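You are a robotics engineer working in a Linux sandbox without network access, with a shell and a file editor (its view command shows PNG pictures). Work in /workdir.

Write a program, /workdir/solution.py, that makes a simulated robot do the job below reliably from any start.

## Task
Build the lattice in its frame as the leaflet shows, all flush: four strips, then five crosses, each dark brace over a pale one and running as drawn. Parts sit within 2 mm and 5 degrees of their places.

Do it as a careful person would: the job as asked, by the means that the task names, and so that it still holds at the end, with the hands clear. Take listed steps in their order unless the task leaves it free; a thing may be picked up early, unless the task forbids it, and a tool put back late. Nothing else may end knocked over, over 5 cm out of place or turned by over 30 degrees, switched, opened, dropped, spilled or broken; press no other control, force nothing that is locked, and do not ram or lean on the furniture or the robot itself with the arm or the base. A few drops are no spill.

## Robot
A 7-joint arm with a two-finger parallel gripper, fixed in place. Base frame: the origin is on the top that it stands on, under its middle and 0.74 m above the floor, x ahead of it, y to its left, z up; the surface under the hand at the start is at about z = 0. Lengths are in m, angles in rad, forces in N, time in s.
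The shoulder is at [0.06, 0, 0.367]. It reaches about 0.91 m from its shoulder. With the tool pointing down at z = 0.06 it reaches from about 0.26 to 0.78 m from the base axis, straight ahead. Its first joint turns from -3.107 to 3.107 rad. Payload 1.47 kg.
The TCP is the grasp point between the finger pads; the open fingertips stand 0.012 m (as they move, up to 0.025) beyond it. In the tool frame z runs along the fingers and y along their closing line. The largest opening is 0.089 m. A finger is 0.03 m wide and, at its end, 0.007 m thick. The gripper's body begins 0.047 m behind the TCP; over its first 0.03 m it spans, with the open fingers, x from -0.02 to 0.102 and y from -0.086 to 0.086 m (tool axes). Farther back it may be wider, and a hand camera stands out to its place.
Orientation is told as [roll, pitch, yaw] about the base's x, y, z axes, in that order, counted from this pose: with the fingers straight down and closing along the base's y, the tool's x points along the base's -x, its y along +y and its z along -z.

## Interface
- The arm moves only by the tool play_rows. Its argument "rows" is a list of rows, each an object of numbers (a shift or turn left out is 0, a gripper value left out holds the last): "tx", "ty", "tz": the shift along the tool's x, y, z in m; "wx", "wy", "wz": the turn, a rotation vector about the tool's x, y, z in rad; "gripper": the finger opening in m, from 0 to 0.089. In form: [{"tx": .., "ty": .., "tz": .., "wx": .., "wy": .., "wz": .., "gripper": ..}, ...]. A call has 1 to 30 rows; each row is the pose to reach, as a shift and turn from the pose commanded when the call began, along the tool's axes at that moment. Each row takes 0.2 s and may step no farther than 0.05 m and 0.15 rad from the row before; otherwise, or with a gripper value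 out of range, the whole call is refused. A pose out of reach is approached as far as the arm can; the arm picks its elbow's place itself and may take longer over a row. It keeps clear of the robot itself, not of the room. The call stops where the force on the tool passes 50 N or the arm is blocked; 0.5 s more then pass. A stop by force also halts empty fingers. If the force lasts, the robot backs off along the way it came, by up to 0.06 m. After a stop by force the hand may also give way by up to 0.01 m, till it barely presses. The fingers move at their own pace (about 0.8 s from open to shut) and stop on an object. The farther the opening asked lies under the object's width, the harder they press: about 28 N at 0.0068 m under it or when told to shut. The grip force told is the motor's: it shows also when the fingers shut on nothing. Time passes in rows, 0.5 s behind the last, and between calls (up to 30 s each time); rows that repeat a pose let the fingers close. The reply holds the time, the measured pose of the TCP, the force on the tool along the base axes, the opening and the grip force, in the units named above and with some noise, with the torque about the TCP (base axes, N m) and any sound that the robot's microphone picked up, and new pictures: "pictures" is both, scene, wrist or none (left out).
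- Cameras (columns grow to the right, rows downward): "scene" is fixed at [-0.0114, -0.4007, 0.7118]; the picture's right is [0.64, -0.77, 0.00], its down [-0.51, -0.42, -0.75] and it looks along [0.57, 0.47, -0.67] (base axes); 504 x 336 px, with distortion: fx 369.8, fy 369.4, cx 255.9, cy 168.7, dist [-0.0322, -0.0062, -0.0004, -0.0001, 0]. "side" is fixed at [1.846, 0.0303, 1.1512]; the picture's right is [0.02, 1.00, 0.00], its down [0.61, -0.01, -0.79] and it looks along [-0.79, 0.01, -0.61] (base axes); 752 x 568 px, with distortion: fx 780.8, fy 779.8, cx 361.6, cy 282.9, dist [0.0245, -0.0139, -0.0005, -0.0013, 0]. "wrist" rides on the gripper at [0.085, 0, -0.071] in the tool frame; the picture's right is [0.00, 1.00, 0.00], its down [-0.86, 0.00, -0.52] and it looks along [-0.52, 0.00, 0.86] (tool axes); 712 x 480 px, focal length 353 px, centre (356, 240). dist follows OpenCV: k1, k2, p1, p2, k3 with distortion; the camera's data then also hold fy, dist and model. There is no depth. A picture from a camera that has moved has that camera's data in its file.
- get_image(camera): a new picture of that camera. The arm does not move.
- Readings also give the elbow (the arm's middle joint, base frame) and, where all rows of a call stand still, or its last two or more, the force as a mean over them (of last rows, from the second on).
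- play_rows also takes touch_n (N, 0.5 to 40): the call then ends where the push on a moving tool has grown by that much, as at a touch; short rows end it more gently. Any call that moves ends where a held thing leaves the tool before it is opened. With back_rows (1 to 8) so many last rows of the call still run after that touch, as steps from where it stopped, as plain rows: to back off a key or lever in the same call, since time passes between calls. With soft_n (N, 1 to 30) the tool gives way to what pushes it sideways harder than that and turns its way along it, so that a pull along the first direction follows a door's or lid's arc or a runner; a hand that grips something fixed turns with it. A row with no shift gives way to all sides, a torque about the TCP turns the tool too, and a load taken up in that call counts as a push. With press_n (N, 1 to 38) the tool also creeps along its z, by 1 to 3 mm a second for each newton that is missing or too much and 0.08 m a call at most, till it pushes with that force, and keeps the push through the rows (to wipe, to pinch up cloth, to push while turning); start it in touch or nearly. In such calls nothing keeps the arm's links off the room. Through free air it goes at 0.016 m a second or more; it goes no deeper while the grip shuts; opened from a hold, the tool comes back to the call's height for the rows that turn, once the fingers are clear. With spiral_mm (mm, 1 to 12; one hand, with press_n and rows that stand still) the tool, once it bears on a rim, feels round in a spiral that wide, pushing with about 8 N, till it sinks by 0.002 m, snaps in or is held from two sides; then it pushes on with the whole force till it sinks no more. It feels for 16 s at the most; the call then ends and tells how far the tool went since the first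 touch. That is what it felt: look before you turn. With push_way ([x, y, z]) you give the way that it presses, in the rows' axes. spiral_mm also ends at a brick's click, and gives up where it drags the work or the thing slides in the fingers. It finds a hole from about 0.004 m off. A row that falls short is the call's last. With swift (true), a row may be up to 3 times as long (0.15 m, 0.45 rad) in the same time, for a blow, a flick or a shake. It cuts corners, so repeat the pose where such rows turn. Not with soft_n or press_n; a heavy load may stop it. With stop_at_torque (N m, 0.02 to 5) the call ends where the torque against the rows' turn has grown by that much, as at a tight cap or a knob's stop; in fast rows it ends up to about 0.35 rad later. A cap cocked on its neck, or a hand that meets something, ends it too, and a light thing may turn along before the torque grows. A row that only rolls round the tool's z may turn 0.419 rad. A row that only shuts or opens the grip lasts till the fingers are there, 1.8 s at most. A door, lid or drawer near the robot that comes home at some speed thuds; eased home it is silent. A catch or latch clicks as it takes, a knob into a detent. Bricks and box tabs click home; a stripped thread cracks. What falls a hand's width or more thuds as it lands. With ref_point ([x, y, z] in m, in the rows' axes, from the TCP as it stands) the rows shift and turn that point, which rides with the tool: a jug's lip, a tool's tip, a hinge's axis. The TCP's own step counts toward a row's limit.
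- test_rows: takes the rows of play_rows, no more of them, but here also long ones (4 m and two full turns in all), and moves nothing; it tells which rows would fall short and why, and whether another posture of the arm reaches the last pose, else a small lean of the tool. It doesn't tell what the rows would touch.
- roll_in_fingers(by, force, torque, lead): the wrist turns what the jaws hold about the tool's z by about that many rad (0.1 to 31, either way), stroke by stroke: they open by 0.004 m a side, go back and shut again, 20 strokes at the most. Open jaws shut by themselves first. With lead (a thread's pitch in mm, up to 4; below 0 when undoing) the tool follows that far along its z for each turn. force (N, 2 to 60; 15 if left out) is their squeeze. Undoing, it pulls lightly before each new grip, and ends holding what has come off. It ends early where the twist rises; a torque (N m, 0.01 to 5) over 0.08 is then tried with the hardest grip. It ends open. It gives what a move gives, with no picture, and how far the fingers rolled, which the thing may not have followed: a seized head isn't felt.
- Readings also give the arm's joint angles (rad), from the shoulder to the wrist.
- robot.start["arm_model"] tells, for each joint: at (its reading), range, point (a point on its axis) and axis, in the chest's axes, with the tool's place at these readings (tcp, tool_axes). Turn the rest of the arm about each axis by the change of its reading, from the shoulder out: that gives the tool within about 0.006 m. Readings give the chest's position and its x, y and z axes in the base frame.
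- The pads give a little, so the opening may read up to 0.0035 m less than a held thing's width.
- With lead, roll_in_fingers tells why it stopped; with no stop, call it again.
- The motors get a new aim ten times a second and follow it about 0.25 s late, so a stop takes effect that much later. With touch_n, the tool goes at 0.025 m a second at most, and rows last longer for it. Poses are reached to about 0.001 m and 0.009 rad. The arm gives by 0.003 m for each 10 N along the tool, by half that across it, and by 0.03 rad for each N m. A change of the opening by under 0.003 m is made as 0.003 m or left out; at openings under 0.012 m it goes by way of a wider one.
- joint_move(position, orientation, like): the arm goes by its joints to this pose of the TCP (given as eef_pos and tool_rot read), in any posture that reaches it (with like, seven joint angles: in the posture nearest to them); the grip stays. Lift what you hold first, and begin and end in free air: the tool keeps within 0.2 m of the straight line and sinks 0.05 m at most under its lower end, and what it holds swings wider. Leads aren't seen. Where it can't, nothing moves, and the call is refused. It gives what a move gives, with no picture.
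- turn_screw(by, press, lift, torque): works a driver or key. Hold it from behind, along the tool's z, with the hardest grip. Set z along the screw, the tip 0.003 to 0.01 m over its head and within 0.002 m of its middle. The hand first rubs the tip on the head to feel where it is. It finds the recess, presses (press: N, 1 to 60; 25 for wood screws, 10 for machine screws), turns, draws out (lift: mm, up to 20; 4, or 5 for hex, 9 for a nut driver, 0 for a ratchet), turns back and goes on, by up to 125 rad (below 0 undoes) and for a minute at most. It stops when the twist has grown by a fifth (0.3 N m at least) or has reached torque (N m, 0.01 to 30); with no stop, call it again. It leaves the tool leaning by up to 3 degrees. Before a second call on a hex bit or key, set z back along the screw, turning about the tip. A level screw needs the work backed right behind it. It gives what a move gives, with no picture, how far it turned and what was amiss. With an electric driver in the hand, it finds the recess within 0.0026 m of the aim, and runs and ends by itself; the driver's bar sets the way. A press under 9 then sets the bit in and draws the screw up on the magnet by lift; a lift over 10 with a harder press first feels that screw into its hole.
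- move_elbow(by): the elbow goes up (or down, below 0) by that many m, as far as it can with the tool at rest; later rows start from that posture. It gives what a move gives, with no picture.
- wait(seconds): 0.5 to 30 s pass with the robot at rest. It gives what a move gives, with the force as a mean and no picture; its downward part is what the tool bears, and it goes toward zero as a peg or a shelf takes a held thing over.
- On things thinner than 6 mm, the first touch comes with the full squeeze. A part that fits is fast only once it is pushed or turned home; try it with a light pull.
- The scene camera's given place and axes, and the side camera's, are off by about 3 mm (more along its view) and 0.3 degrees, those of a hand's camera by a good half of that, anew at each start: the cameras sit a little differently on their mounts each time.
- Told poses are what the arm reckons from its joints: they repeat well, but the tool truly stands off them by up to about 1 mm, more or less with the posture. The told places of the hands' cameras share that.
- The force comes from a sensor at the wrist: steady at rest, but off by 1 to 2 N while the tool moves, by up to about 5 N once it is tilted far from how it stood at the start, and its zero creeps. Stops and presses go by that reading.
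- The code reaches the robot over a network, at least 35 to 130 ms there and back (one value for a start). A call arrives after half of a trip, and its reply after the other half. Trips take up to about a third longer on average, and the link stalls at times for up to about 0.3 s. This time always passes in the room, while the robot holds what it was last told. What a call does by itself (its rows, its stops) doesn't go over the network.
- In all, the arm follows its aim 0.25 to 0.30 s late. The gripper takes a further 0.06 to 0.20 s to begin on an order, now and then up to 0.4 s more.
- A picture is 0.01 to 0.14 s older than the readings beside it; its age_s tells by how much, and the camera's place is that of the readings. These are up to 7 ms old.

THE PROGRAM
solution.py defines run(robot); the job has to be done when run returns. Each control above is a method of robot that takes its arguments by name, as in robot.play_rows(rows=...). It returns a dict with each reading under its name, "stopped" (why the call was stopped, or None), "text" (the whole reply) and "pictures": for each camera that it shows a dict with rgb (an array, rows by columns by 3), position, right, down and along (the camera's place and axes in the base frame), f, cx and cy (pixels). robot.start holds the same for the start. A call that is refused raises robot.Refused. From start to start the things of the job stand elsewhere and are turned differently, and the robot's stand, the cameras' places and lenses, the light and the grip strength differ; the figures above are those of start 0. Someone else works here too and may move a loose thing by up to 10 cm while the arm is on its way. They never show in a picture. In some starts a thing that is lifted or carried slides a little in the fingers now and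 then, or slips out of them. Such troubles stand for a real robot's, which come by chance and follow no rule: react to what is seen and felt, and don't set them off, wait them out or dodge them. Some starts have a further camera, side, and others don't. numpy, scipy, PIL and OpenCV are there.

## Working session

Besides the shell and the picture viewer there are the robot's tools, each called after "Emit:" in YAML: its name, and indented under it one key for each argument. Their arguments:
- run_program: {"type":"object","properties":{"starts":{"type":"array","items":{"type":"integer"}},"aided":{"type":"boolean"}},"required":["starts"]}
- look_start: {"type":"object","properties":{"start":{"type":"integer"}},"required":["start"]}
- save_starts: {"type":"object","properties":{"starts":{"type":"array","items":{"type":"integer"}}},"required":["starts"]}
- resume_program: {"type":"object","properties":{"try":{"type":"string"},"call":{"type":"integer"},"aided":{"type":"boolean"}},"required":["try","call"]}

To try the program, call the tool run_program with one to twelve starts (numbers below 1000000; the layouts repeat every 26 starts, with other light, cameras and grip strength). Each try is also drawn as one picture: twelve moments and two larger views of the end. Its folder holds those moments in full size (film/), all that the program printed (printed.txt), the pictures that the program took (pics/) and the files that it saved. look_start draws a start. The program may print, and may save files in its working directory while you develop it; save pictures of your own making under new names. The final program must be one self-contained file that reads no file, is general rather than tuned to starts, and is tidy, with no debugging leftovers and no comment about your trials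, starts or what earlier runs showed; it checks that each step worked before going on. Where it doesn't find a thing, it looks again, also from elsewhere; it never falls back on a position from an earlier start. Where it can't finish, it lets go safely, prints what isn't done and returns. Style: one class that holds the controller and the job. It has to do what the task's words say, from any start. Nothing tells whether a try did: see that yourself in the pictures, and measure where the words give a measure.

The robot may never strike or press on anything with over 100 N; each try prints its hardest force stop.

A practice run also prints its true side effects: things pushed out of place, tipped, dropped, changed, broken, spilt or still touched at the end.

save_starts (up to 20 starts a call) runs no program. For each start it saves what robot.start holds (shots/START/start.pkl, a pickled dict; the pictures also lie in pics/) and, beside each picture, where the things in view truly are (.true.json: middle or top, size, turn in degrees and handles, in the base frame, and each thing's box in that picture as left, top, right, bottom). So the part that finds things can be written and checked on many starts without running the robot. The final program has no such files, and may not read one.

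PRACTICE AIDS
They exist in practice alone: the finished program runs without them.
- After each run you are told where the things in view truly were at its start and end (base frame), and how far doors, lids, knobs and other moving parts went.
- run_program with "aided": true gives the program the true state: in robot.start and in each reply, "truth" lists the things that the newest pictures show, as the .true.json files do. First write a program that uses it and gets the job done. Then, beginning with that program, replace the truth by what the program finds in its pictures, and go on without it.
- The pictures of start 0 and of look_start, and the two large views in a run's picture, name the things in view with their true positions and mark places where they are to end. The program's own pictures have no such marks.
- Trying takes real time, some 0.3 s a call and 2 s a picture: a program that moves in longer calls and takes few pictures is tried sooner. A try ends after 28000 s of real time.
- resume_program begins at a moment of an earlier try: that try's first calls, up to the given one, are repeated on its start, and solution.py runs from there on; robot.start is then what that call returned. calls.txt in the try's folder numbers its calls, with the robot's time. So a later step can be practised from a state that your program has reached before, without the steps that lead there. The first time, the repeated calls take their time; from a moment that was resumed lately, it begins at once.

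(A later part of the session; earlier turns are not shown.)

```bash
cd /workdir; ls; ls runs; wc -l src/*.py; cat src/a_head.py src/b_motion.py
```

```text
base.py
build.py
col.py
geo.py
kin.py
leaf.py
meas.py
meas2.py
mont.py
o1.py
o2.py
o3.py
o4.py
off.py
pics
reach.py
runs
shots
solution.py
src
start0
t.py
tab.py
v
002_start1
004_start0
005_start0
006_start0
007_start0
008_start1
008_start13
008_start2
008_start3
008_start4
008_start7
009_start0
010_start0
010_start1
010_start2
010_start3
011_start1
011_start10
011_start11
011_start4
011_start6
011_start7
011_start8
011_start9
  118 src/a_head.py
  150 src/b_motion.py
  198 src/c_vision.py
  112 src/d_survey.py
  255 src/e_job.py
  833 total
"""Builds the door lattice in its frame: four strips, then five crosses of a pale and a dark brace.

Poses are 4 x 4 matrices in the base frame. The frame's pose lies in the middle of its top, with x
along the long strips. A part's pose lies in the middle of its upper edge, with x along its length.
"""
import cv2
import numpy as np
from scipy.optimize import least_squares
from scipy.ndimage import gaussian_filter1d
from scipy.spatial.transform import Rotation

MM = 1e-3
DEG = np.pi / 180

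# Frame, parts, racks and leaflet.
FRAME_TOP, BOARD_TOP = 32 * MM, 12 * MM
FRAME_INNER, FRAME_OUTER, BOARD_HALF = 90 * MM, 108 * MM, 130 * MM
STRIP_OFFSET, CELL_PITCH, NOTCH_HALF = 31 * MM, 62 * MM, 3.95 * MM
THICKNESS, HEIGHT = 6 * MM, 20 * MM
HALF_LENGTH = {'long': 99.5 * MM, 'short': 94.5 * MM, 'pale': 38.5 * MM, 'dark': 38.5 * MM}
END_PLAY = {'long': 0.5 * MM, 'short': 0.5 * MM, 'pale': 0.6 * MM, 'dark': 0.6 * MM}
NAMES = {'long': 'long strip', 'short': 'short strip', 'pale': 'pale brace', 'dark': 'dark brace'}
RACK_TOP, RACKED_TOP, RACK_PITCH = 14 * MM, 28 * MM, 34 * MM
RACK_HALF = {'strips': (75 * MM, 70 * MM), 'braces': (95 * MM, 87 * MM)}
RACK_PLACES = {
    'strips': [(kind, 0.0, row * RACK_PITCH)
               for kind, row in (('long', 1.5), ('long', 0.5), ('short', -0.5), ('short', -1.5))],
    'braces': [(kind, x, row * RACK_PITCH)
               for kind, x in (('pale', -55 * MM), ('dark', 55 * MM)) for row in range(-2, 3)],
}
SHEET_HALF, SHEET_LEAN, LEAFLET_TOP, LEAFLET_DEPTH = 0.21, 30 * DEG, 0.267, 0.195
PLAN_CENTRE, PLAN_SCALE = (0.1255, 0.0665), 0.404

# Robot.
SHOULDER = np.array([0.06, 0.0, 0.367])
HAND_DOWN = np.diag([1.0, -1.0, -1.0, 1.0])
READING_ZERO = np.diag([-1.0, 1.0, -1.0])
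FINGER_HALF, FINGER_TIP, WIDE_TIP, WIDE_OPEN = 15 * MM, 24.5 * MM, 12 * MM, 0.089
FINGER_SHAPE = (((1.2, 1.5), (9, 1.5), (9, -45), (1.2, -45)), ((3, -15), (15.5, -15), (15.5, -50), (3, -50)),
                ((5, -40), (15, -40), (36, -64), (12, -66)))  # mm out from the pad, mm beyond the tip
HAND_BALLS = MM * np.array([  # x, y, z and radius, in the tool frame
    (0, 0, 5, 22), (0, 50, -30, 30), (0, -50, -30, 30), (0, 25, -75, 42), (0, -25, -75, 42), (92, 0, -85, 32),
    (-25, 0, -105, 42), (0, 0, -150, 50), (0, 0, -200, 50), (0, 0, -250, 55)])
PLATE_CENTRE, PLATE_HALF = np.array([0.005, 0.04, 0.05]), np.array([0.135, 0.17, 0.05])
AIM_SCATTER = np.array([0.8 * MM] * 3 + [0.006] * 3)
SIDE_STIFFNESS = 6.7 / MM
TRAVEL_HEIGHT, HIGH = 0.1, 0.36

# Colour steps that lead into a lit top face, and into a dark or shaded face.
INTO_LIGHT = np.array([[0.8, 0.2, 0.0], [0.0, 0.0, 0.0]])
INTO_SHADE = np.array([[0.0, -1.0, 0.0], [1.0, -1.0, 0.0]])
BOARD_COLOUR = np.array([140.0, 185.0, 152.0])


def pose(x=0.0, y=0.0, z=0.0, yaw=0.0, pitch=0.0, roll=0.0):
    out = np.eye(4)
    out[:3, :3] = Rotation.from_euler('xyz', [roll, pitch, yaw]).as_matrix()
    out[:3, 3] = x, y, z
    return out


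def twist(step):
    """The pose of a shift and a rotation vector."""
    out = np.eye(4)
    out[:3, :3] = Rotation.from_rotvec(step[3:6]).as_matrix()
    out[:3, 3] = step[:3]
    return out


def offset(origin, other):
    """Shift and rotation vector from one pose to another, in the axes of the first."""
    step = np.linalg.inv(origin) @ other
    return np.r_[step[:3, 3], Rotation.from_matrix(step[:3, :3]).as_rotvec()]


def carry(frame, points):
    return np.asarray(points) @ frame[:3, :3].T + frame[:3, 3]


def yaw_of(frame):
    return np.arctan2(frame[1, 0], frame[0, 0])


def wrap(angle):
    return (angle + np.pi) % (2 * np.pi) - np.pi


def ramp(value, low, high):
    return np.clip((value - low) / (high - low), 0, 1)


def grid(xs, ys, zs):
    return np.stack(np.meshgrid(xs, ys, zs, indexing='ij'), -1).reshape(-1, 3)


def square(half, count, z=0.0):
    """Points round a rectangle."""
    a, b = np.broadcast_to(half, 2)
    t = np.linspace(-1, 1, count)
    return np.vstack([grid(a * t, [-b, b], z), grid([-a, a], b * t[1:-1], z)])


def outline(corners, spacing):
    """Points on a chain of edges that has its face on the left, each with its outward normal."""
    rows = []
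    for a, b in zip(np.array(corners[:-1]), np.array(corners[1:])):
        length = np.linalg.norm(b - a)
        along = (b - a) / length
        rim = min(0.3 * length, 2.5 * MM)
        for s in np.linspace(rim, length - rim, max(3, int(length / spacing))):
            rows.append([*(a + s * along), 0, along[1], -along[0], 0])
    return np.array(rows)


def turned(edges, frame):
    return np.c_[carry(frame, edges[:, :3]), edges[:, 3:] @ frame[:3, :3].T]


    """The controller and the job. A step that fails raises RuntimeError."""

    def __init__(self, robot):
        self.robot = robot
        self.mount = np.eye(4)              # the wrist camera's true seat, from its told one
        self.gain = np.ones(3, np.float32)  # its colour balance
        self.frame = self.leaflet = self.plan = None
        self.racks, self.taken, self.done = {}, set(), []
        self.held = None                    # the held part's pose in the tool frame
        self.kind, self.by_ends = None, False
        self.tip = FINGER_TIP
        self.jaw = np.eye(4)                # the middle between the pads, in the tool frame
        self.read(robot.start)
        self.aim = self.tool
        self.n = 0  #D
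        np.set_printoptions(precision=2, suppress=True, linewidth=200)  #D

    def say(self, *a):  #D
        print('[%d %.0fs]' % (self.n, self.reply['time_s']), *a)  #D
  #D
    def dump(self, tag):  #D
        views, traces, gaps, x = self.dbg  #D
        im = np.clip(views[0]['rgb'][:, :, ::-1], 0, 255).astype(np.uint8).copy()  #D
        for h, g in zip(traces[0][1], gaps):  #D
            cv2.circle(im, tuple(np.round(h).astype(int)), 1, (255, 0, 0) if abs(g) < .8 else (0, 0, 255), -1)  #D
        for t in self.reply.get('truth', []) if tag == 'held' else []:  #D
            if t['name'].startswith(self.kind) and np.linalg.norm(np.array(t['centre']) - self.tool[:3, 3]) < 0.055: self.say('   TRUE', (np.array(t['centre']) - carry(self.tool @ self.held, [0, 0, -0.01])) @ (self.tool @ self.held)[:3, :3] * 1e3, t['tilt'], t['foot_top_z'])  #D
        cv2.imwrite('d%03d_%s.jpg' % (self.n, tag), im)  #D
  #D
    # ------------------------------------------------------------------ moving

    def read(self, reply):
        self.reply = reply
        self.tool = pose(*reply['eef_pos'], *reply['tool_rot'][::-1])
        self.tool[:3, :3] = self.tool[:3, :3] @ READING_ZERO
        self.opening = reply['gripper_width']
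        self.force = np.array(reply.get('mean force', reply['ft_force']), float)

    def play(self, poses, grip=None, **options):
        """Moves through poses in one call. Returns whether the last one was reached."""
        rows = [dict(zip(('tx', 'ty', 'tz', 'wx', 'wy', 'wz'), map(float, offset(self.aim, p)))) for p in poses]
        if grip is not None:
            rows[0]['gripper'] = grip
        self.read(self.robot.play_rows(rows=rows, **options))
        self.n += 1  #D
        reached = not self.reply['stopped'] and 'out of reach' not in self.reply['text']
        if not reached: self.say('STOP', self.reply['stopped'], self.force, self.tool[:3, 3] * 1e3, [k for k in self.reply if 'reach' in k])  #D
        for k in self.reply:  #D
            if k not in ('text','time_s','eef_pos','tool_rot','ft_force','ft_torque','gripper_width','grasp_force','joint angles','elbow','chest position','chest axes','truth','pictures','mean force','stopped') and 'allow' not in k: self.say('KEY', k, self.reply[k])  #D
        self.aim = poses[-1] if reached else self.tool
        return reached

    @staticmethod
    def line(start, goal, step, turn=0.13):
        change = offset(start, goal)
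        count = int(max(np.linalg.norm(change[:3]) / step, np.linalg.norm(change[3:]) / turn)) + 1
        return [start @ twist(change * k / count) for k in range(1, count + 1)]

    def follow(self, poses, grip=None, **options):
        return all(self.play(poses[k:k + 20], grip, **options) for k in range(0, len(poses), 20))

    def move(self, goal, step=0.03, grip=None, **options):
        return self.follow(self.line(self.aim, goal, step) + [goal] * 2, grip, **options)

    def trim(self):
        """In free air, draws the aim toward the measured pose: stops leave the two apart."""
        error = offset(self.aim, self.tool)
        usual = np.clip(error, -AIM_SCATTER, AIM_SCATTER)
        if abs(error - usual).max() > 3e-4: self.say('trim', error * 1e3)  #D
        self.aim = self.aim @ twist(np.where(abs(error) > 1.5 * AIM_SCATTER, error, error - 0.75 * usual))

        self.play([self.aim] * 4, opening)

    def rise(self, height):
        if self.aim[2, 3] < height - MM:
            self.move(pose(z=height - self.aim[2, 3]) @ self.aim, 0.015)
            self.trim()

    @staticmethod
    def wrist_turn(tool):
        """The direction from the shoulder to the wrist, and about what the last joint reads."""
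        wrist = tool[:3, 3] - 0.247 * tool[:3, 2] - SHOULDER
        bearing = np.arctan2(wrist[1], wrist[0])
        return bearing, wrap(bearing - yaw_of(tool))

    def margin(self, tool):
        """How far a pose is from the limits of the arm's reach and from the things that stand tall."""
        axis = tool[:3, 2]
        knee = tool[:3, 3] - 0.247 * axis
        outward = (knee - SHOULDER) * [1, 1, 0]
        outward -= axis * (outward @ axis)
        wrist = knee - 0.076 * outward / np.linalg.norm(outward)
        stretch = np.linalg.norm(wrist - SHOULDER)
        centres, radii = np.vstack([carry(tool, HAND_BALLS[:, :3]), wrist]), np.r_[HAND_BALLS[:, 3], 0.06]
        if self.held is not None:
            ends = grid([-HALF_LENGTH[self.kind], HALF_LENGTH[self.kind]], 0, -HEIGHT / 2)
            centres, radii = np.vstack([centres, carry(tool @ self.held, ends)]), np.r_[radii, 0.01, 0.01]
        gaps = np.linalg.norm(np.maximum(abs(centres - PLATE_CENTRE) - PLATE_HALF, 0), axis=1)
        if self.leaflet is not None:
            x, y, z = carry(np.linalg.inv(self.leaflet), centres).T
            across = np.max([z * np.sin(SHEET_LEAN) - y * np.cos(SHEET_LEAN), z - LEAFLET_TOP, y - LEAFLET_DEPTH], axis=0)
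            along = abs(x) - SHEET_HALF
            gaps = np.minimum(gaps, np.where(along > 0, np.hypot(along, np.maximum(across, 0)), across))
        return min(0.634 - stretch, stretch - 0.168, (gaps - radii).min() - 0.005, 0.1 * (2.45 - abs(self.wrist_turn(tool)[1])))

    def sweep(self, start, goal):
        """Poses along a straight line, with the hand turning the way that the last joint allows."""
        yaws = [np.subtract(*self.wrist_turn(end)) for end in (start, goal)]
        leans = [pose(yaw=-yaw) @ pose(*-end[:3, 3]) @ end for yaw, end in zip(yaws, (start, goal))]
        shift, lean = goal[:3, 3] - start[:3, 3], offset(*leans)
        count = int(max(np.linalg.norm(shift) / 0.035, (abs(yaws[1] - yaws[0]) + np.linalg.norm(lean)) / 0.13)) + 1
        return [pose(*start[:3, 3] + shift * s, yaws[0] + (yaws[1] - yaws[0]) * s) @ leans[0] @ twist(lean * s)
                for s in np.arange(1, count + 1) / count]

    def travel(self, goal, grip=None, **options):
        """Goes to a pose above the things on the bench, by the lowest way that is clear."""
        if abs(self.reply['joint angles'][2]) > 0.6 and self.aim[2, 3] > TRAVEL_HEIGHT - 0.02:
            self.read(self.robot.move_elbow(by=0.1))
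            self.n += 1  #D
            self.say('elbow', self.reply['joint angles'])  #D
        routes = []
        for height in (TRAVEL_HEIGHT, 0.2, HIGH):
            ends = [pose(z=max(0, height - end[2, 3])) @ end for end in (self.aim, goal)]
            hubs = [pose(*self.frame[:2, 3] - end[:2, 3]) @ end for end in ends]
            for stops in (ends, [ends[0], *hubs, ends[1]]):
                stops = [self.aim, *stops, goal]
                routes.append([p for a, b in zip(stops, stops[1:]) for p in self.sweep(a, b)])
        allowed = min(0, self.margin(self.aim), self.margin(goal)) - 3 * MM
        route = max(routes, key=lambda poses: min(allowed, *map(self.margin, poses)))
        if route is not routes[0]: self.say('route', [r is route for r in routes].index(True), min(map(self.margin, route)))  #D
        if not self.follow(route + [goal], grip, **options):
            raise RuntimeError('the arm was stopped on its way')
        self.trim()

    def look(self):
        reply = self.robot.get_image(camera='wrist')
        self.n += 1  #D
        self.reply = dict(self.reply, truth=reply.get('truth', []))  #D
        return self.make_view(reply['pictures']['wrist'], self.opening)

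    def look_at(self, point, height, yaw):
        """Takes a picture of a point from as near to this height and this side as the arm can get."""
        def cost(tool):
            return 100 * max(0, 0.01 - self.margin(tool)) + abs(wrap(yaw_of(tool) - yaw)) + 5 * tool[2, 3]
        self.travel(min((pose(*point[:2], z, turn) @ pose(x=(z + 0.071 - point[2]) * np.tan(slant) - 0.085) @ HAND_DOWN
                         for z in (height, max(height, 0.25), max(height, HIGH))
                         for turn in yaw + np.arange(12) * np.pi / 6 for slant in (0.42, 0.3, 0.55)), key=cost))
        return self.look()
```

```bash
cd /workdir; cat src/c_vision.py src/d_survey.py
```

```text
    # ------------------------------------------------------------------ pictures

    def make_view(self, picture, opening=None):
        """A picture with its camera. One from the wrist gets a mask that leaves out the fingers."""
        camera = np.eye(4)
        camera[:3, :3] = Rotation.from_matrix(np.array([picture[k] for k in ('right', 'down', 'along')]).T).as_matrix()
        camera[:3, 3] = picture['position']
        view = dict(rgb=np.array(picture['rgb'], np.float32), told=camera, on_hand=opening is not None,
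                    focal=np.array([picture['f'], picture.get('fy', picture['f'])]),
                    centre=np.array([picture['cx'], picture['cy']]), dist=picture.get('dist'),
                    tool=self.tool, gain=self.gain, features={})
        view['free'] = np.pad(np.ones(np.array(view['rgb'].shape[:2]) - 4, np.uint8), 2)
        if view['on_hand']:
            view['rgb'] *= self.gain
            tip = FINGER_TIP - (FINGER_TIP - WIDE_TIP) * (opening / WIDE_OPEN) ** 2.5
            for side in (-1, 1):
                for piece in FINGER_SHAPE:
                    corners = [(x, side * (opening / 2 + y * MM), tip + z * MM) for y, z in piece for x in (-0.017, 0.017)]
                    hull = cv2.convexHull(self.project(view, carry(self.tool, corners)).astype(np.int32))
                    cv2.fillConvexPoly(view['free'], hull, 0)
        return view

    def camera(self, view):
        return view['told'] @ self.mount if view['on_hand'] else view['told']

    def project(self, view, points):
        camera = self.camera(view)
        local = (points - camera[:3, 3]) @ camera[:3, :3]
        flat = np.clip(local[..., :2] / np.maximum(local[..., 2:], 1e-3), -2.5, 2.5)
        if view['dist'] is not None:
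            radius2 = np.minimum((flat ** 2).sum(-1, keepdims=True), 1.5)
            flat = flat * (1 + view['dist'][0] * radius2 + view['dist'][1] * radius2 ** 2)
        return view['centre'] + view['focal'] * flat

    @staticmethod
    def pixels(image, where, method=cv2.INTER_LINEAR):
        where = np.asarray(where, np.float32)
        if where.ndim == 2:
            return cv2.remap(image, where[None], None, method)[0]
        return cv2.remap(image, where, None, method)

    def sample(self, view, points, image=None):
        """What a picture shows at these points, and which of them it shows at all."""
        where = self.project(view, points)
        seen = self.pixels(view['free'], where, cv2.INTER_NEAREST) > 0
        return self.pixels(view['rgb'] if image is None else image, where), seen

    @staticmethod
    def feature(view, name):
        """For each pixel, how much it looks like one of the materials, from 0 to 1."""
        if name not in view['features']:
            red, green, blue = cv2.split(cv2.GaussianBlur(view['rgb'], (0, 0), 0.7) + 4)
            warm, cool = np.log(red / green), np.log(blue / green)
            view['features'][name] = {
                'warm': lambda: ramp(warm, -0.3, 0.4),
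                'green': lambda: ramp(warm, -0.1, -0.18),
                'orange': lambda: ramp(warm, 0.1, 0.3),
                'pale': lambda: ramp(red, 100, 210) * ramp(abs(warm - 0.06), 0.19, 0.11) * np.maximum(
                    ramp(cool, -0.04, -0.09), ramp(red, 225, 245)),
                'dark': lambda: ramp(green, 135, 105) * ramp(warm, 0.03, 0.15),
                'paper': lambda: ramp(red, 140, 190) * ramp(abs(warm), 0.14, 0.08) * ramp(cool, -0.16, -0.1),
            }[name]().astype(np.float32)
        return view['features'][name]

    def search(self, views, marks, centre, span, yaws, step, plane=np.eye(4)):
        """The best place of a pattern round a centre, with its score.

        Marks are (material, points, weight); the points' z is their height over the plane.
        """
        pad = int(max(np.hypot(*points[:, :2].T).max() for _, points, _ in marks) / step) + 2
        size = 2 * int(span / step) + 1
        axis = (np.arange(size + 2 * pad) - size // 2 - pad) * step
        maps, spots, weights, layers = {}, [], [], []
        for name, points, weight in marks:
            for point in points:
                key = name, round(point[2], 4)
                if key not in maps:
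                    layer = carry(plane, grid(centre[0] + axis, centre[1] + axis, key[1])).reshape(len(axis), -1, 3)
                    values, seen = map(np.array, zip(*[self.sample(v, layer, self.feature(v, name)) for v in views]))
                    maps[key] = ((values * seen).sum(0) / np.maximum(seen.sum(0), 1)).astype(np.float32)
                spots.append(point)
                weights.append(weight / len(points))
                layers.append(maps[key])
        best = (-np.inf, None)
        for yaw in yaws:
            total = np.zeros((size, size), np.float32)
            cells = np.round(carry(pose(yaw=yaw), spots)[:, :2] / step).astype(int) + pad
            for (i, j), weight, layer in zip(cells, weights, layers):
                cv2.scaleAdd(layer[i:i + size, j:j + size], weight, total, total)
            i, j = np.unravel_index(total.argmax(), total.shape)
            if total[i, j] > best[0]:
                best = (float(total[i, j]), pose(centre[0] + axis[pad + i], centre[1] + axis[pad + j], 0, yaw))
        return best

    def search_finely(self, views, marks, centre, span, yaws, step):
        _, rough = self.search(views, marks, centre, span, yaws, step)
        near = yaw_of(rough) + np.linspace(-1.5, 1.5, 13) * (yaws[1] - yaws[0])
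        return self.search(views, marks, rough[:2, 3], 2.5 * step, near, step / 3)

    # ------------------------------------------------------------------ fitting edges

    @staticmethod
    def frame_edges():
        """The frame's upper edges, but for the slots and the stretches beside the cleats."""
        inner = [(FRAME_INNER, y) for y in (FRAME_INNER, 35 * MM, 27 * MM, -27 * MM, -35 * MM, -FRAME_INNER)]
        outer = [(FRAME_OUTER, y) for y in (-FRAME_OUTER, -45 * MM, 45 * MM, FRAME_OUTER)]
        ends = inner + outer
        side = np.vstack([outline(ends[k:k + 2], 4 * MM) for k in range(0, len(ends), 2)])
        return np.vstack([turned(side, pose(yaw=k * np.pi / 2)) for k in range(4)])

    @staticmethod
    def part_edges(kind):
        end, side, notch = HALF_LENGTH[kind], THICKNESS / 2, NOTCH_HALF
        shoulder = end - 2.5 * MM
        if kind == 'long':
            inner, outer = STRIP_OFFSET - notch, STRIP_OFFSET + notch
            chains = [[(0, -side), (inner, -side), (inner, side), (0, side)],
                      [(outer, -side), (end, -side), (end, side), (outer, side), (outer, -side)]]
        elif kind == 'short':
            chains = [[(0, -side), (end, -side), (end, side), (0, side)]]
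        else:
            root = 4.2 * MM if kind == 'pale' else 0
            chains = [[(root, -side), (shoulder, -side), (end, -0.5 * MM)], [(end, 0.5 * MM), (shoulder, side), (root, side)]]
            if root:
                chains.append([(root, side), (root, -side)])
        half = np.vstack([outline(chain, 3 * MM) for chain in chains])
        return np.vstack([half, turned(half, pose(yaw=np.pi))])

    def trace(self, view, edges, body, window, dark, with_foot):
        """Looks across the model's edges for the true ones.

        Returns the model points that were found, their pixels, their normals in the picture and
        whether each could have been seen.
        """
        placed = turned(edges, body)
        at = self.project(view, placed[:, :3])
        along = self.project(view, placed[:, :3] + 1e-4 * np.cross(body[:3, 2], placed[:, 3:])) - at
        normal = np.c_[along[:, 1], -along[:, 0]] / np.maximum(np.linalg.norm(along, axis=1), 1e-9)[:, None]
        normal *= np.sign(((self.project(view, placed[:, :3] + 1e-4 * placed[:, 3:]) - at) * normal).sum(1))[:, None]
        foot = self.project(view, placed[:, :3] - HEIGHT * body[:3, 2])
        wall = ((foot - at) * normal).sum(1)
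        bare, walled = wall < 0.4, wall > 4
        groups = [(edges[:, :3], at, bare, INTO_SHADE if dark else INTO_LIGHT), (edges[:, :3], at, walled, INTO_LIGHT)]
        if with_foot:
            groups.append((edges[:, :3] - [0, 0, HEIGHT], foot, walled & (abs(edges[:, 0]) > abs(edges[:, 0]).max() - 3 * MM), INTO_SHADE))
        steps = np.arange(-window - 2, window + 2.01, 0.25)
        found, expected = [], 0
        for points, start, use, keys in groups:
            use = use & (self.pixels(view['free'], start, cv2.INTER_NEAREST) > 0)
            if not use.any():
                continue
            expected += use.sum()
            points, start, across = points[use], start[use], normal[use]
            line = start[:, None] + across[:, None] * steps[:, None]
            beside = np.c_[-across[:, 1], across[:, 0]][:, None] * 0.8
            profile = sum(self.pixels(view['rgb'], line + k * beside, cv2.INTER_CUBIC) for k in (-1, 0, 1)) / 3
            slope = np.linalg.norm(np.maximum(-4 * gaussian_filter1d(profile, 2.5, axis=1, order=1) @ keys.T, 0), axis=2)
            peak = slope[:, 8:-8].argmax(1) + 8
            rows = np.arange(len(peak))
            before, top, after = (slope[rows, peak + k] for k in (-1, 0, 1))
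            shift = steps[peak] + 0.125 * (before - after) / np.minimum(before - 2 * top + after, -1e-6)
            hit = start + across * shift[:, None]
            good = (top > 4) & (top >= before) & (top >= after)
            for k in (-2, 2):
                good &= self.pixels(view['free'], hit + k * across * (k < 0 or not with_foot), cv2.INTER_NEAREST) > 0
            found.append(np.c_[points, hit, across][good])
        found = np.vstack(found) if found else np.zeros((0, 7))
        return found[:, :3], found[:, 3:5], found[:, 5:], expected

    def fit(self, views, edges, guess, spread, windows, dark=False, with_foot=False, calibrate=False):
        """Fits a body's pose to its edges, and with calibrate also the wrist camera's seat.

        Spread is how far the guess may be off in each of six ways. Returns the pose and the share
        of the edges that fit it.
        """
        spread = np.r_[spread, 0.4, [2.5 * MM] * 3 * calibrate, [5e-3] * 3 * calibrate]
        state, traces = np.zeros(len(spread)), []

        def misfit(state):
            value = state * spread
            body = guess @ twist(value)
            if calibrate:
                self.mount = twist(value[7:])
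            gaps = [((self.project(view, carry(body, points)) - hit) * normal).sum(1) + value[6]
                    for view, (points, hit, normal, _) in zip(views, traces)]
            return np.concatenate(gaps)

        def robust(state, scale):
            gaps = misfit(state) / scale
            return np.r_[np.sign(gaps) * np.sqrt(np.log1p(gaps ** 2)), state]

        for window in windows:
            traces = [self.trace(view, edges, guess @ twist(state * spread), window, dark, with_foot) for view in views]
            state = least_squares(robust, state, args=(max(0.4, window / 5),), diff_step=None, max_nfev=25).x
        share = (abs(misfit(state)) < 0.8).sum() / max(sum(t[3] for t in traces), 12)
        self.dbg = (views, traces, misfit(state), state * spread)  #D
        return guess @ twist(state * spread), share

    # ------------------------------------------------------------------ finding the things

    def find_frame(self, views, centre, span):
        marks = [('warm', square(99 * MM, 12, FRAME_TOP), 1), ('warm', square(60 * MM, 6, FRAME_TOP), -0.6),
                 ('warm', square(120 * MM, 8, FRAME_TOP), -0.4)]
        score, frame = self.search_finely(views, marks, centre, span, np.arange(0, 90, 3) * DEG, 4 * MM)
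        return frame @ pose(z=FRAME_TOP) if score > 0.5 else None

    def calibrate(self, views):
        """Fits the frame and the camera's seat together, and balances the colours on the board."""
        self.frame, share = self.fit(views, self.frame_edges(), self.frame, [3 * MM, 3 * MM, 0, 0, 0, 0.02],
                                     (10, 7, 4, 2, 2), calibrate=True)
        board = carry(self.frame, square(45 * MM, 7, BOARD_TOP - FRAME_TOP))
        gains = []
        for view in views:
            colours, seen = self.sample(view, board)
            if seen.sum() > 5:
                balance = (BOARD_COLOUR / np.median(colours[seen], axis=0)).astype(np.float32)
                view.update(rgb=view['rgb'] * balance, gain=view['gain'] * balance, features={})
                gains.append(view['gain'])
        self.gain = np.median(gains, axis=0)
        print('calibration', round(share, 2), offset(np.eye(4), self.mount) * 1e3, self.gain)  #D
        return share > 0.7

    def brightness(self, views, points):
        colours, seen = map(np.concatenate, zip(*[self.sample(view, points) for view in views]))
        return colours[seen, 0].mean() if seen.any() else np.nan

    def align_frame(self, views):
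        """Turns the frame's x toward the deep slots, which take the long strips, and rightward on the leaflet."""
        backs = grid([-97.5 * MM, 97.5 * MM], [-STRIP_OFFSET, STRIP_OFFSET], 0)
        turns = [self.frame @ pose(yaw=k * np.pi / 2) for k in range(4)]
        shade = [self.brightness(views, carry(turn, backs)) for turn in turns]
        print('slots', np.round(shade))  #D
        self.frame = max(turns[int(shade[1] < shade[0])::2], key=lambda turn: turn[:3, 0] @ self.leaflet[:3, 0])

    @staticmethod
    def plan_marks():
        ring, cells = 99 * MM * PLAN_SCALE, CELL_PITCH * PLAN_SCALE
        inside = np.array([(cells, 0, 0), (-cells, 0, 0), (0, cells, 0), (0, -cells, 0)])
        return [('orange', square(ring, 5), 1), ('orange', inside, -0.5), ('green', inside, 0.3),
                ('orange', square(1.5 * ring, 7), -0.5)]

    def find_leaflet(self, views):
        """The leaflet's pose in the middle of its lower edge, with y pointing away from the reader."""
        sheet = pose(roll=np.pi / 2 - SHEET_LEAN)
        marks = [(name, carry(sheet, points + [*PLAN_CENTRE, 0]), weight) for name, points, weight in self.plan_marks()]
        heights = PLAN_CENTRE[1] + 99 * MM * PLAN_SCALE * np.array([-1.5, -0.5, 0.5, 1.5])
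        margin = np.vstack([grid(np.linspace(-0.195, 0.195, 14), heights[0], 0), grid([-0.203, 0.195], heights, 0)])
        beside = grid([-0.225, 0.225], heights, 0)
        marks += [('paper', carry(sheet, margin), 0.6), ('paper', carry(sheet, beside), -0.3)]
        score, leaflet = self.search_finely(views, marks, self.frame[:2, 3], 0.42, np.arange(0, 360, 3) * DEG, 4.5 * MM)
        print('leaflet', round(score, 2), (leaflet @ pose(y=0.0965))[:2, 3], yaw_of(leaflet) / DEG)  #D
        return leaflet if score > 0.9 else None

    def read_plan(self, views):
        """The five crosses of the drawing from above: each cell's middle and the way its dark brace runs."""
        sheet = self.leaflet @ pose(roll=np.pi / 2 - SHEET_LEAN)
        cells = grid([-CELL_PITCH, 0, CELL_PITCH], [-CELL_PITCH, 0, CELL_PITCH], 0)
        arm = grid(np.r_[-26:-7:3, 8:27:3] * MM, 0, 0)
        contrasts = []
        for view in views:
            if not self.sample(view, carry(sheet, square(0.04, 7) + [*PLAN_CENTRE, 0]))[1].all():
                continue
            marks = [('warm', square(half * MM * PLAN_SCALE, 10), weight)
                     for half, weight in ((94, 0.5), (104, 0.5), (84, -0.5), (114, -0.5))]
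            score, drawing = self.search([view], marks, PLAN_CENTRE, 10 * MM, np.arange(-3, 4) * DEG, 0.5 * MM, sheet)
            shade = np.array([[min(self.sample(view, carry(sheet @ drawing, PLAN_SCALE * carry(
                pose(*cell, yaw=way) @ pose(y=aside), arm)))[0].mean() for aside in np.arange(-4, 5, 2) * MM)
                for way in (np.pi / 4, -np.pi / 4)] for cell in cells])
            print('plan', round(score, 2), np.round(shade[:, 1] - shade[:, 0]))  #D
            if score > 0.2:
                contrasts.append(shade[:, 1] - shade[:, 0])
        if not contrasts:
            return None
        contrast = np.mean(contrasts, axis=0)
        order = np.argsort(-abs(contrast))
        if abs(contrast[order[4]]) < max(15, 2 * abs(contrast[order[5]])):
            return None
        return [(cells[k], np.sign(contrast[k]) * np.pi / 4) for k in sorted(order[:5])]

    def find_rack(self, views, name, centre, span, yaws):
        half = np.array(RACK_HALF[name])
        places = [place for place in RACK_PLACES[name] if (name, place) not in self.taken]
        rows = np.unique([y for _, _, y in RACK_PLACES[name]])
        lands = grid(np.linspace(-0.9, 0.9, 7) * half[0], np.r_[rows[0] - 0.013, rows[1:] - RACK_PITCH / 2, rows[-1] + 0.013], RACK_TOP)
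        marks = [('green', lands, 1), ('green', square(half + 10 * MM, 9, RACK_TOP), -1)]
        for kind, x, y in places:
            material = 'dark' if kind == 'dark' else 'pale'
            top = grid(x + np.linspace(-1, 1, 8) * (HALF_LENGTH[kind] - 3 * MM), y, RACKED_TOP)
            ends = grid(x + np.array([-1, 1]) * (HALF_LENGTH[kind] + 4 * MM), y, RACKED_TOP)
            around = np.vstack([top[1::2] + [0, 9 * MM, 0], top[::2] - [0, 9 * MM, 0], ends, ends])
            marks += [(material, top, 1 / len(places)), (material, around, -1 / len(places))]
        score, rack = self.search_finely(views, marks, centre, span, yaws, 3 * MM)
        print('rack', name, round(score, 2), rack[:2, 3], round(yaw_of(rack) / DEG - 90, 1))  #D
        return rack if score > 0.8 else None

    def find_racks(self, views):
        for name in RACK_PLACES:
            if name not in self.racks:
                rack = self.find_rack(views, name, self.frame[:2, 3], 0.42, np.arange(0, 360, 3) * DEG)
                if rack is not None:
                    self.racks[name] = self.notched_side(views, rack) if name == 'strips' else rack

    def notched_side(self, views, rack):
        """The strip rack's pose, turned so that the strips with their notches up are the long ones."""
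        def notch_depth(turn):
            spots = [grid([-x, x], [0.5 * RACK_PITCH, 1.5 * RACK_PITCH], RACKED_TOP) for x in (STRIP_OFFSET, 0.05)]
            return self.brightness(views, carry(turn, spots[1])) - self.brightness(views, carry(turn, spots[0]))
        print('notches', notch_depth(rack), notch_depth(rack @ pose(yaw=np.pi)))  #D
        return max([rack, rack @ pose(yaw=np.pi)], key=notch_depth)
```

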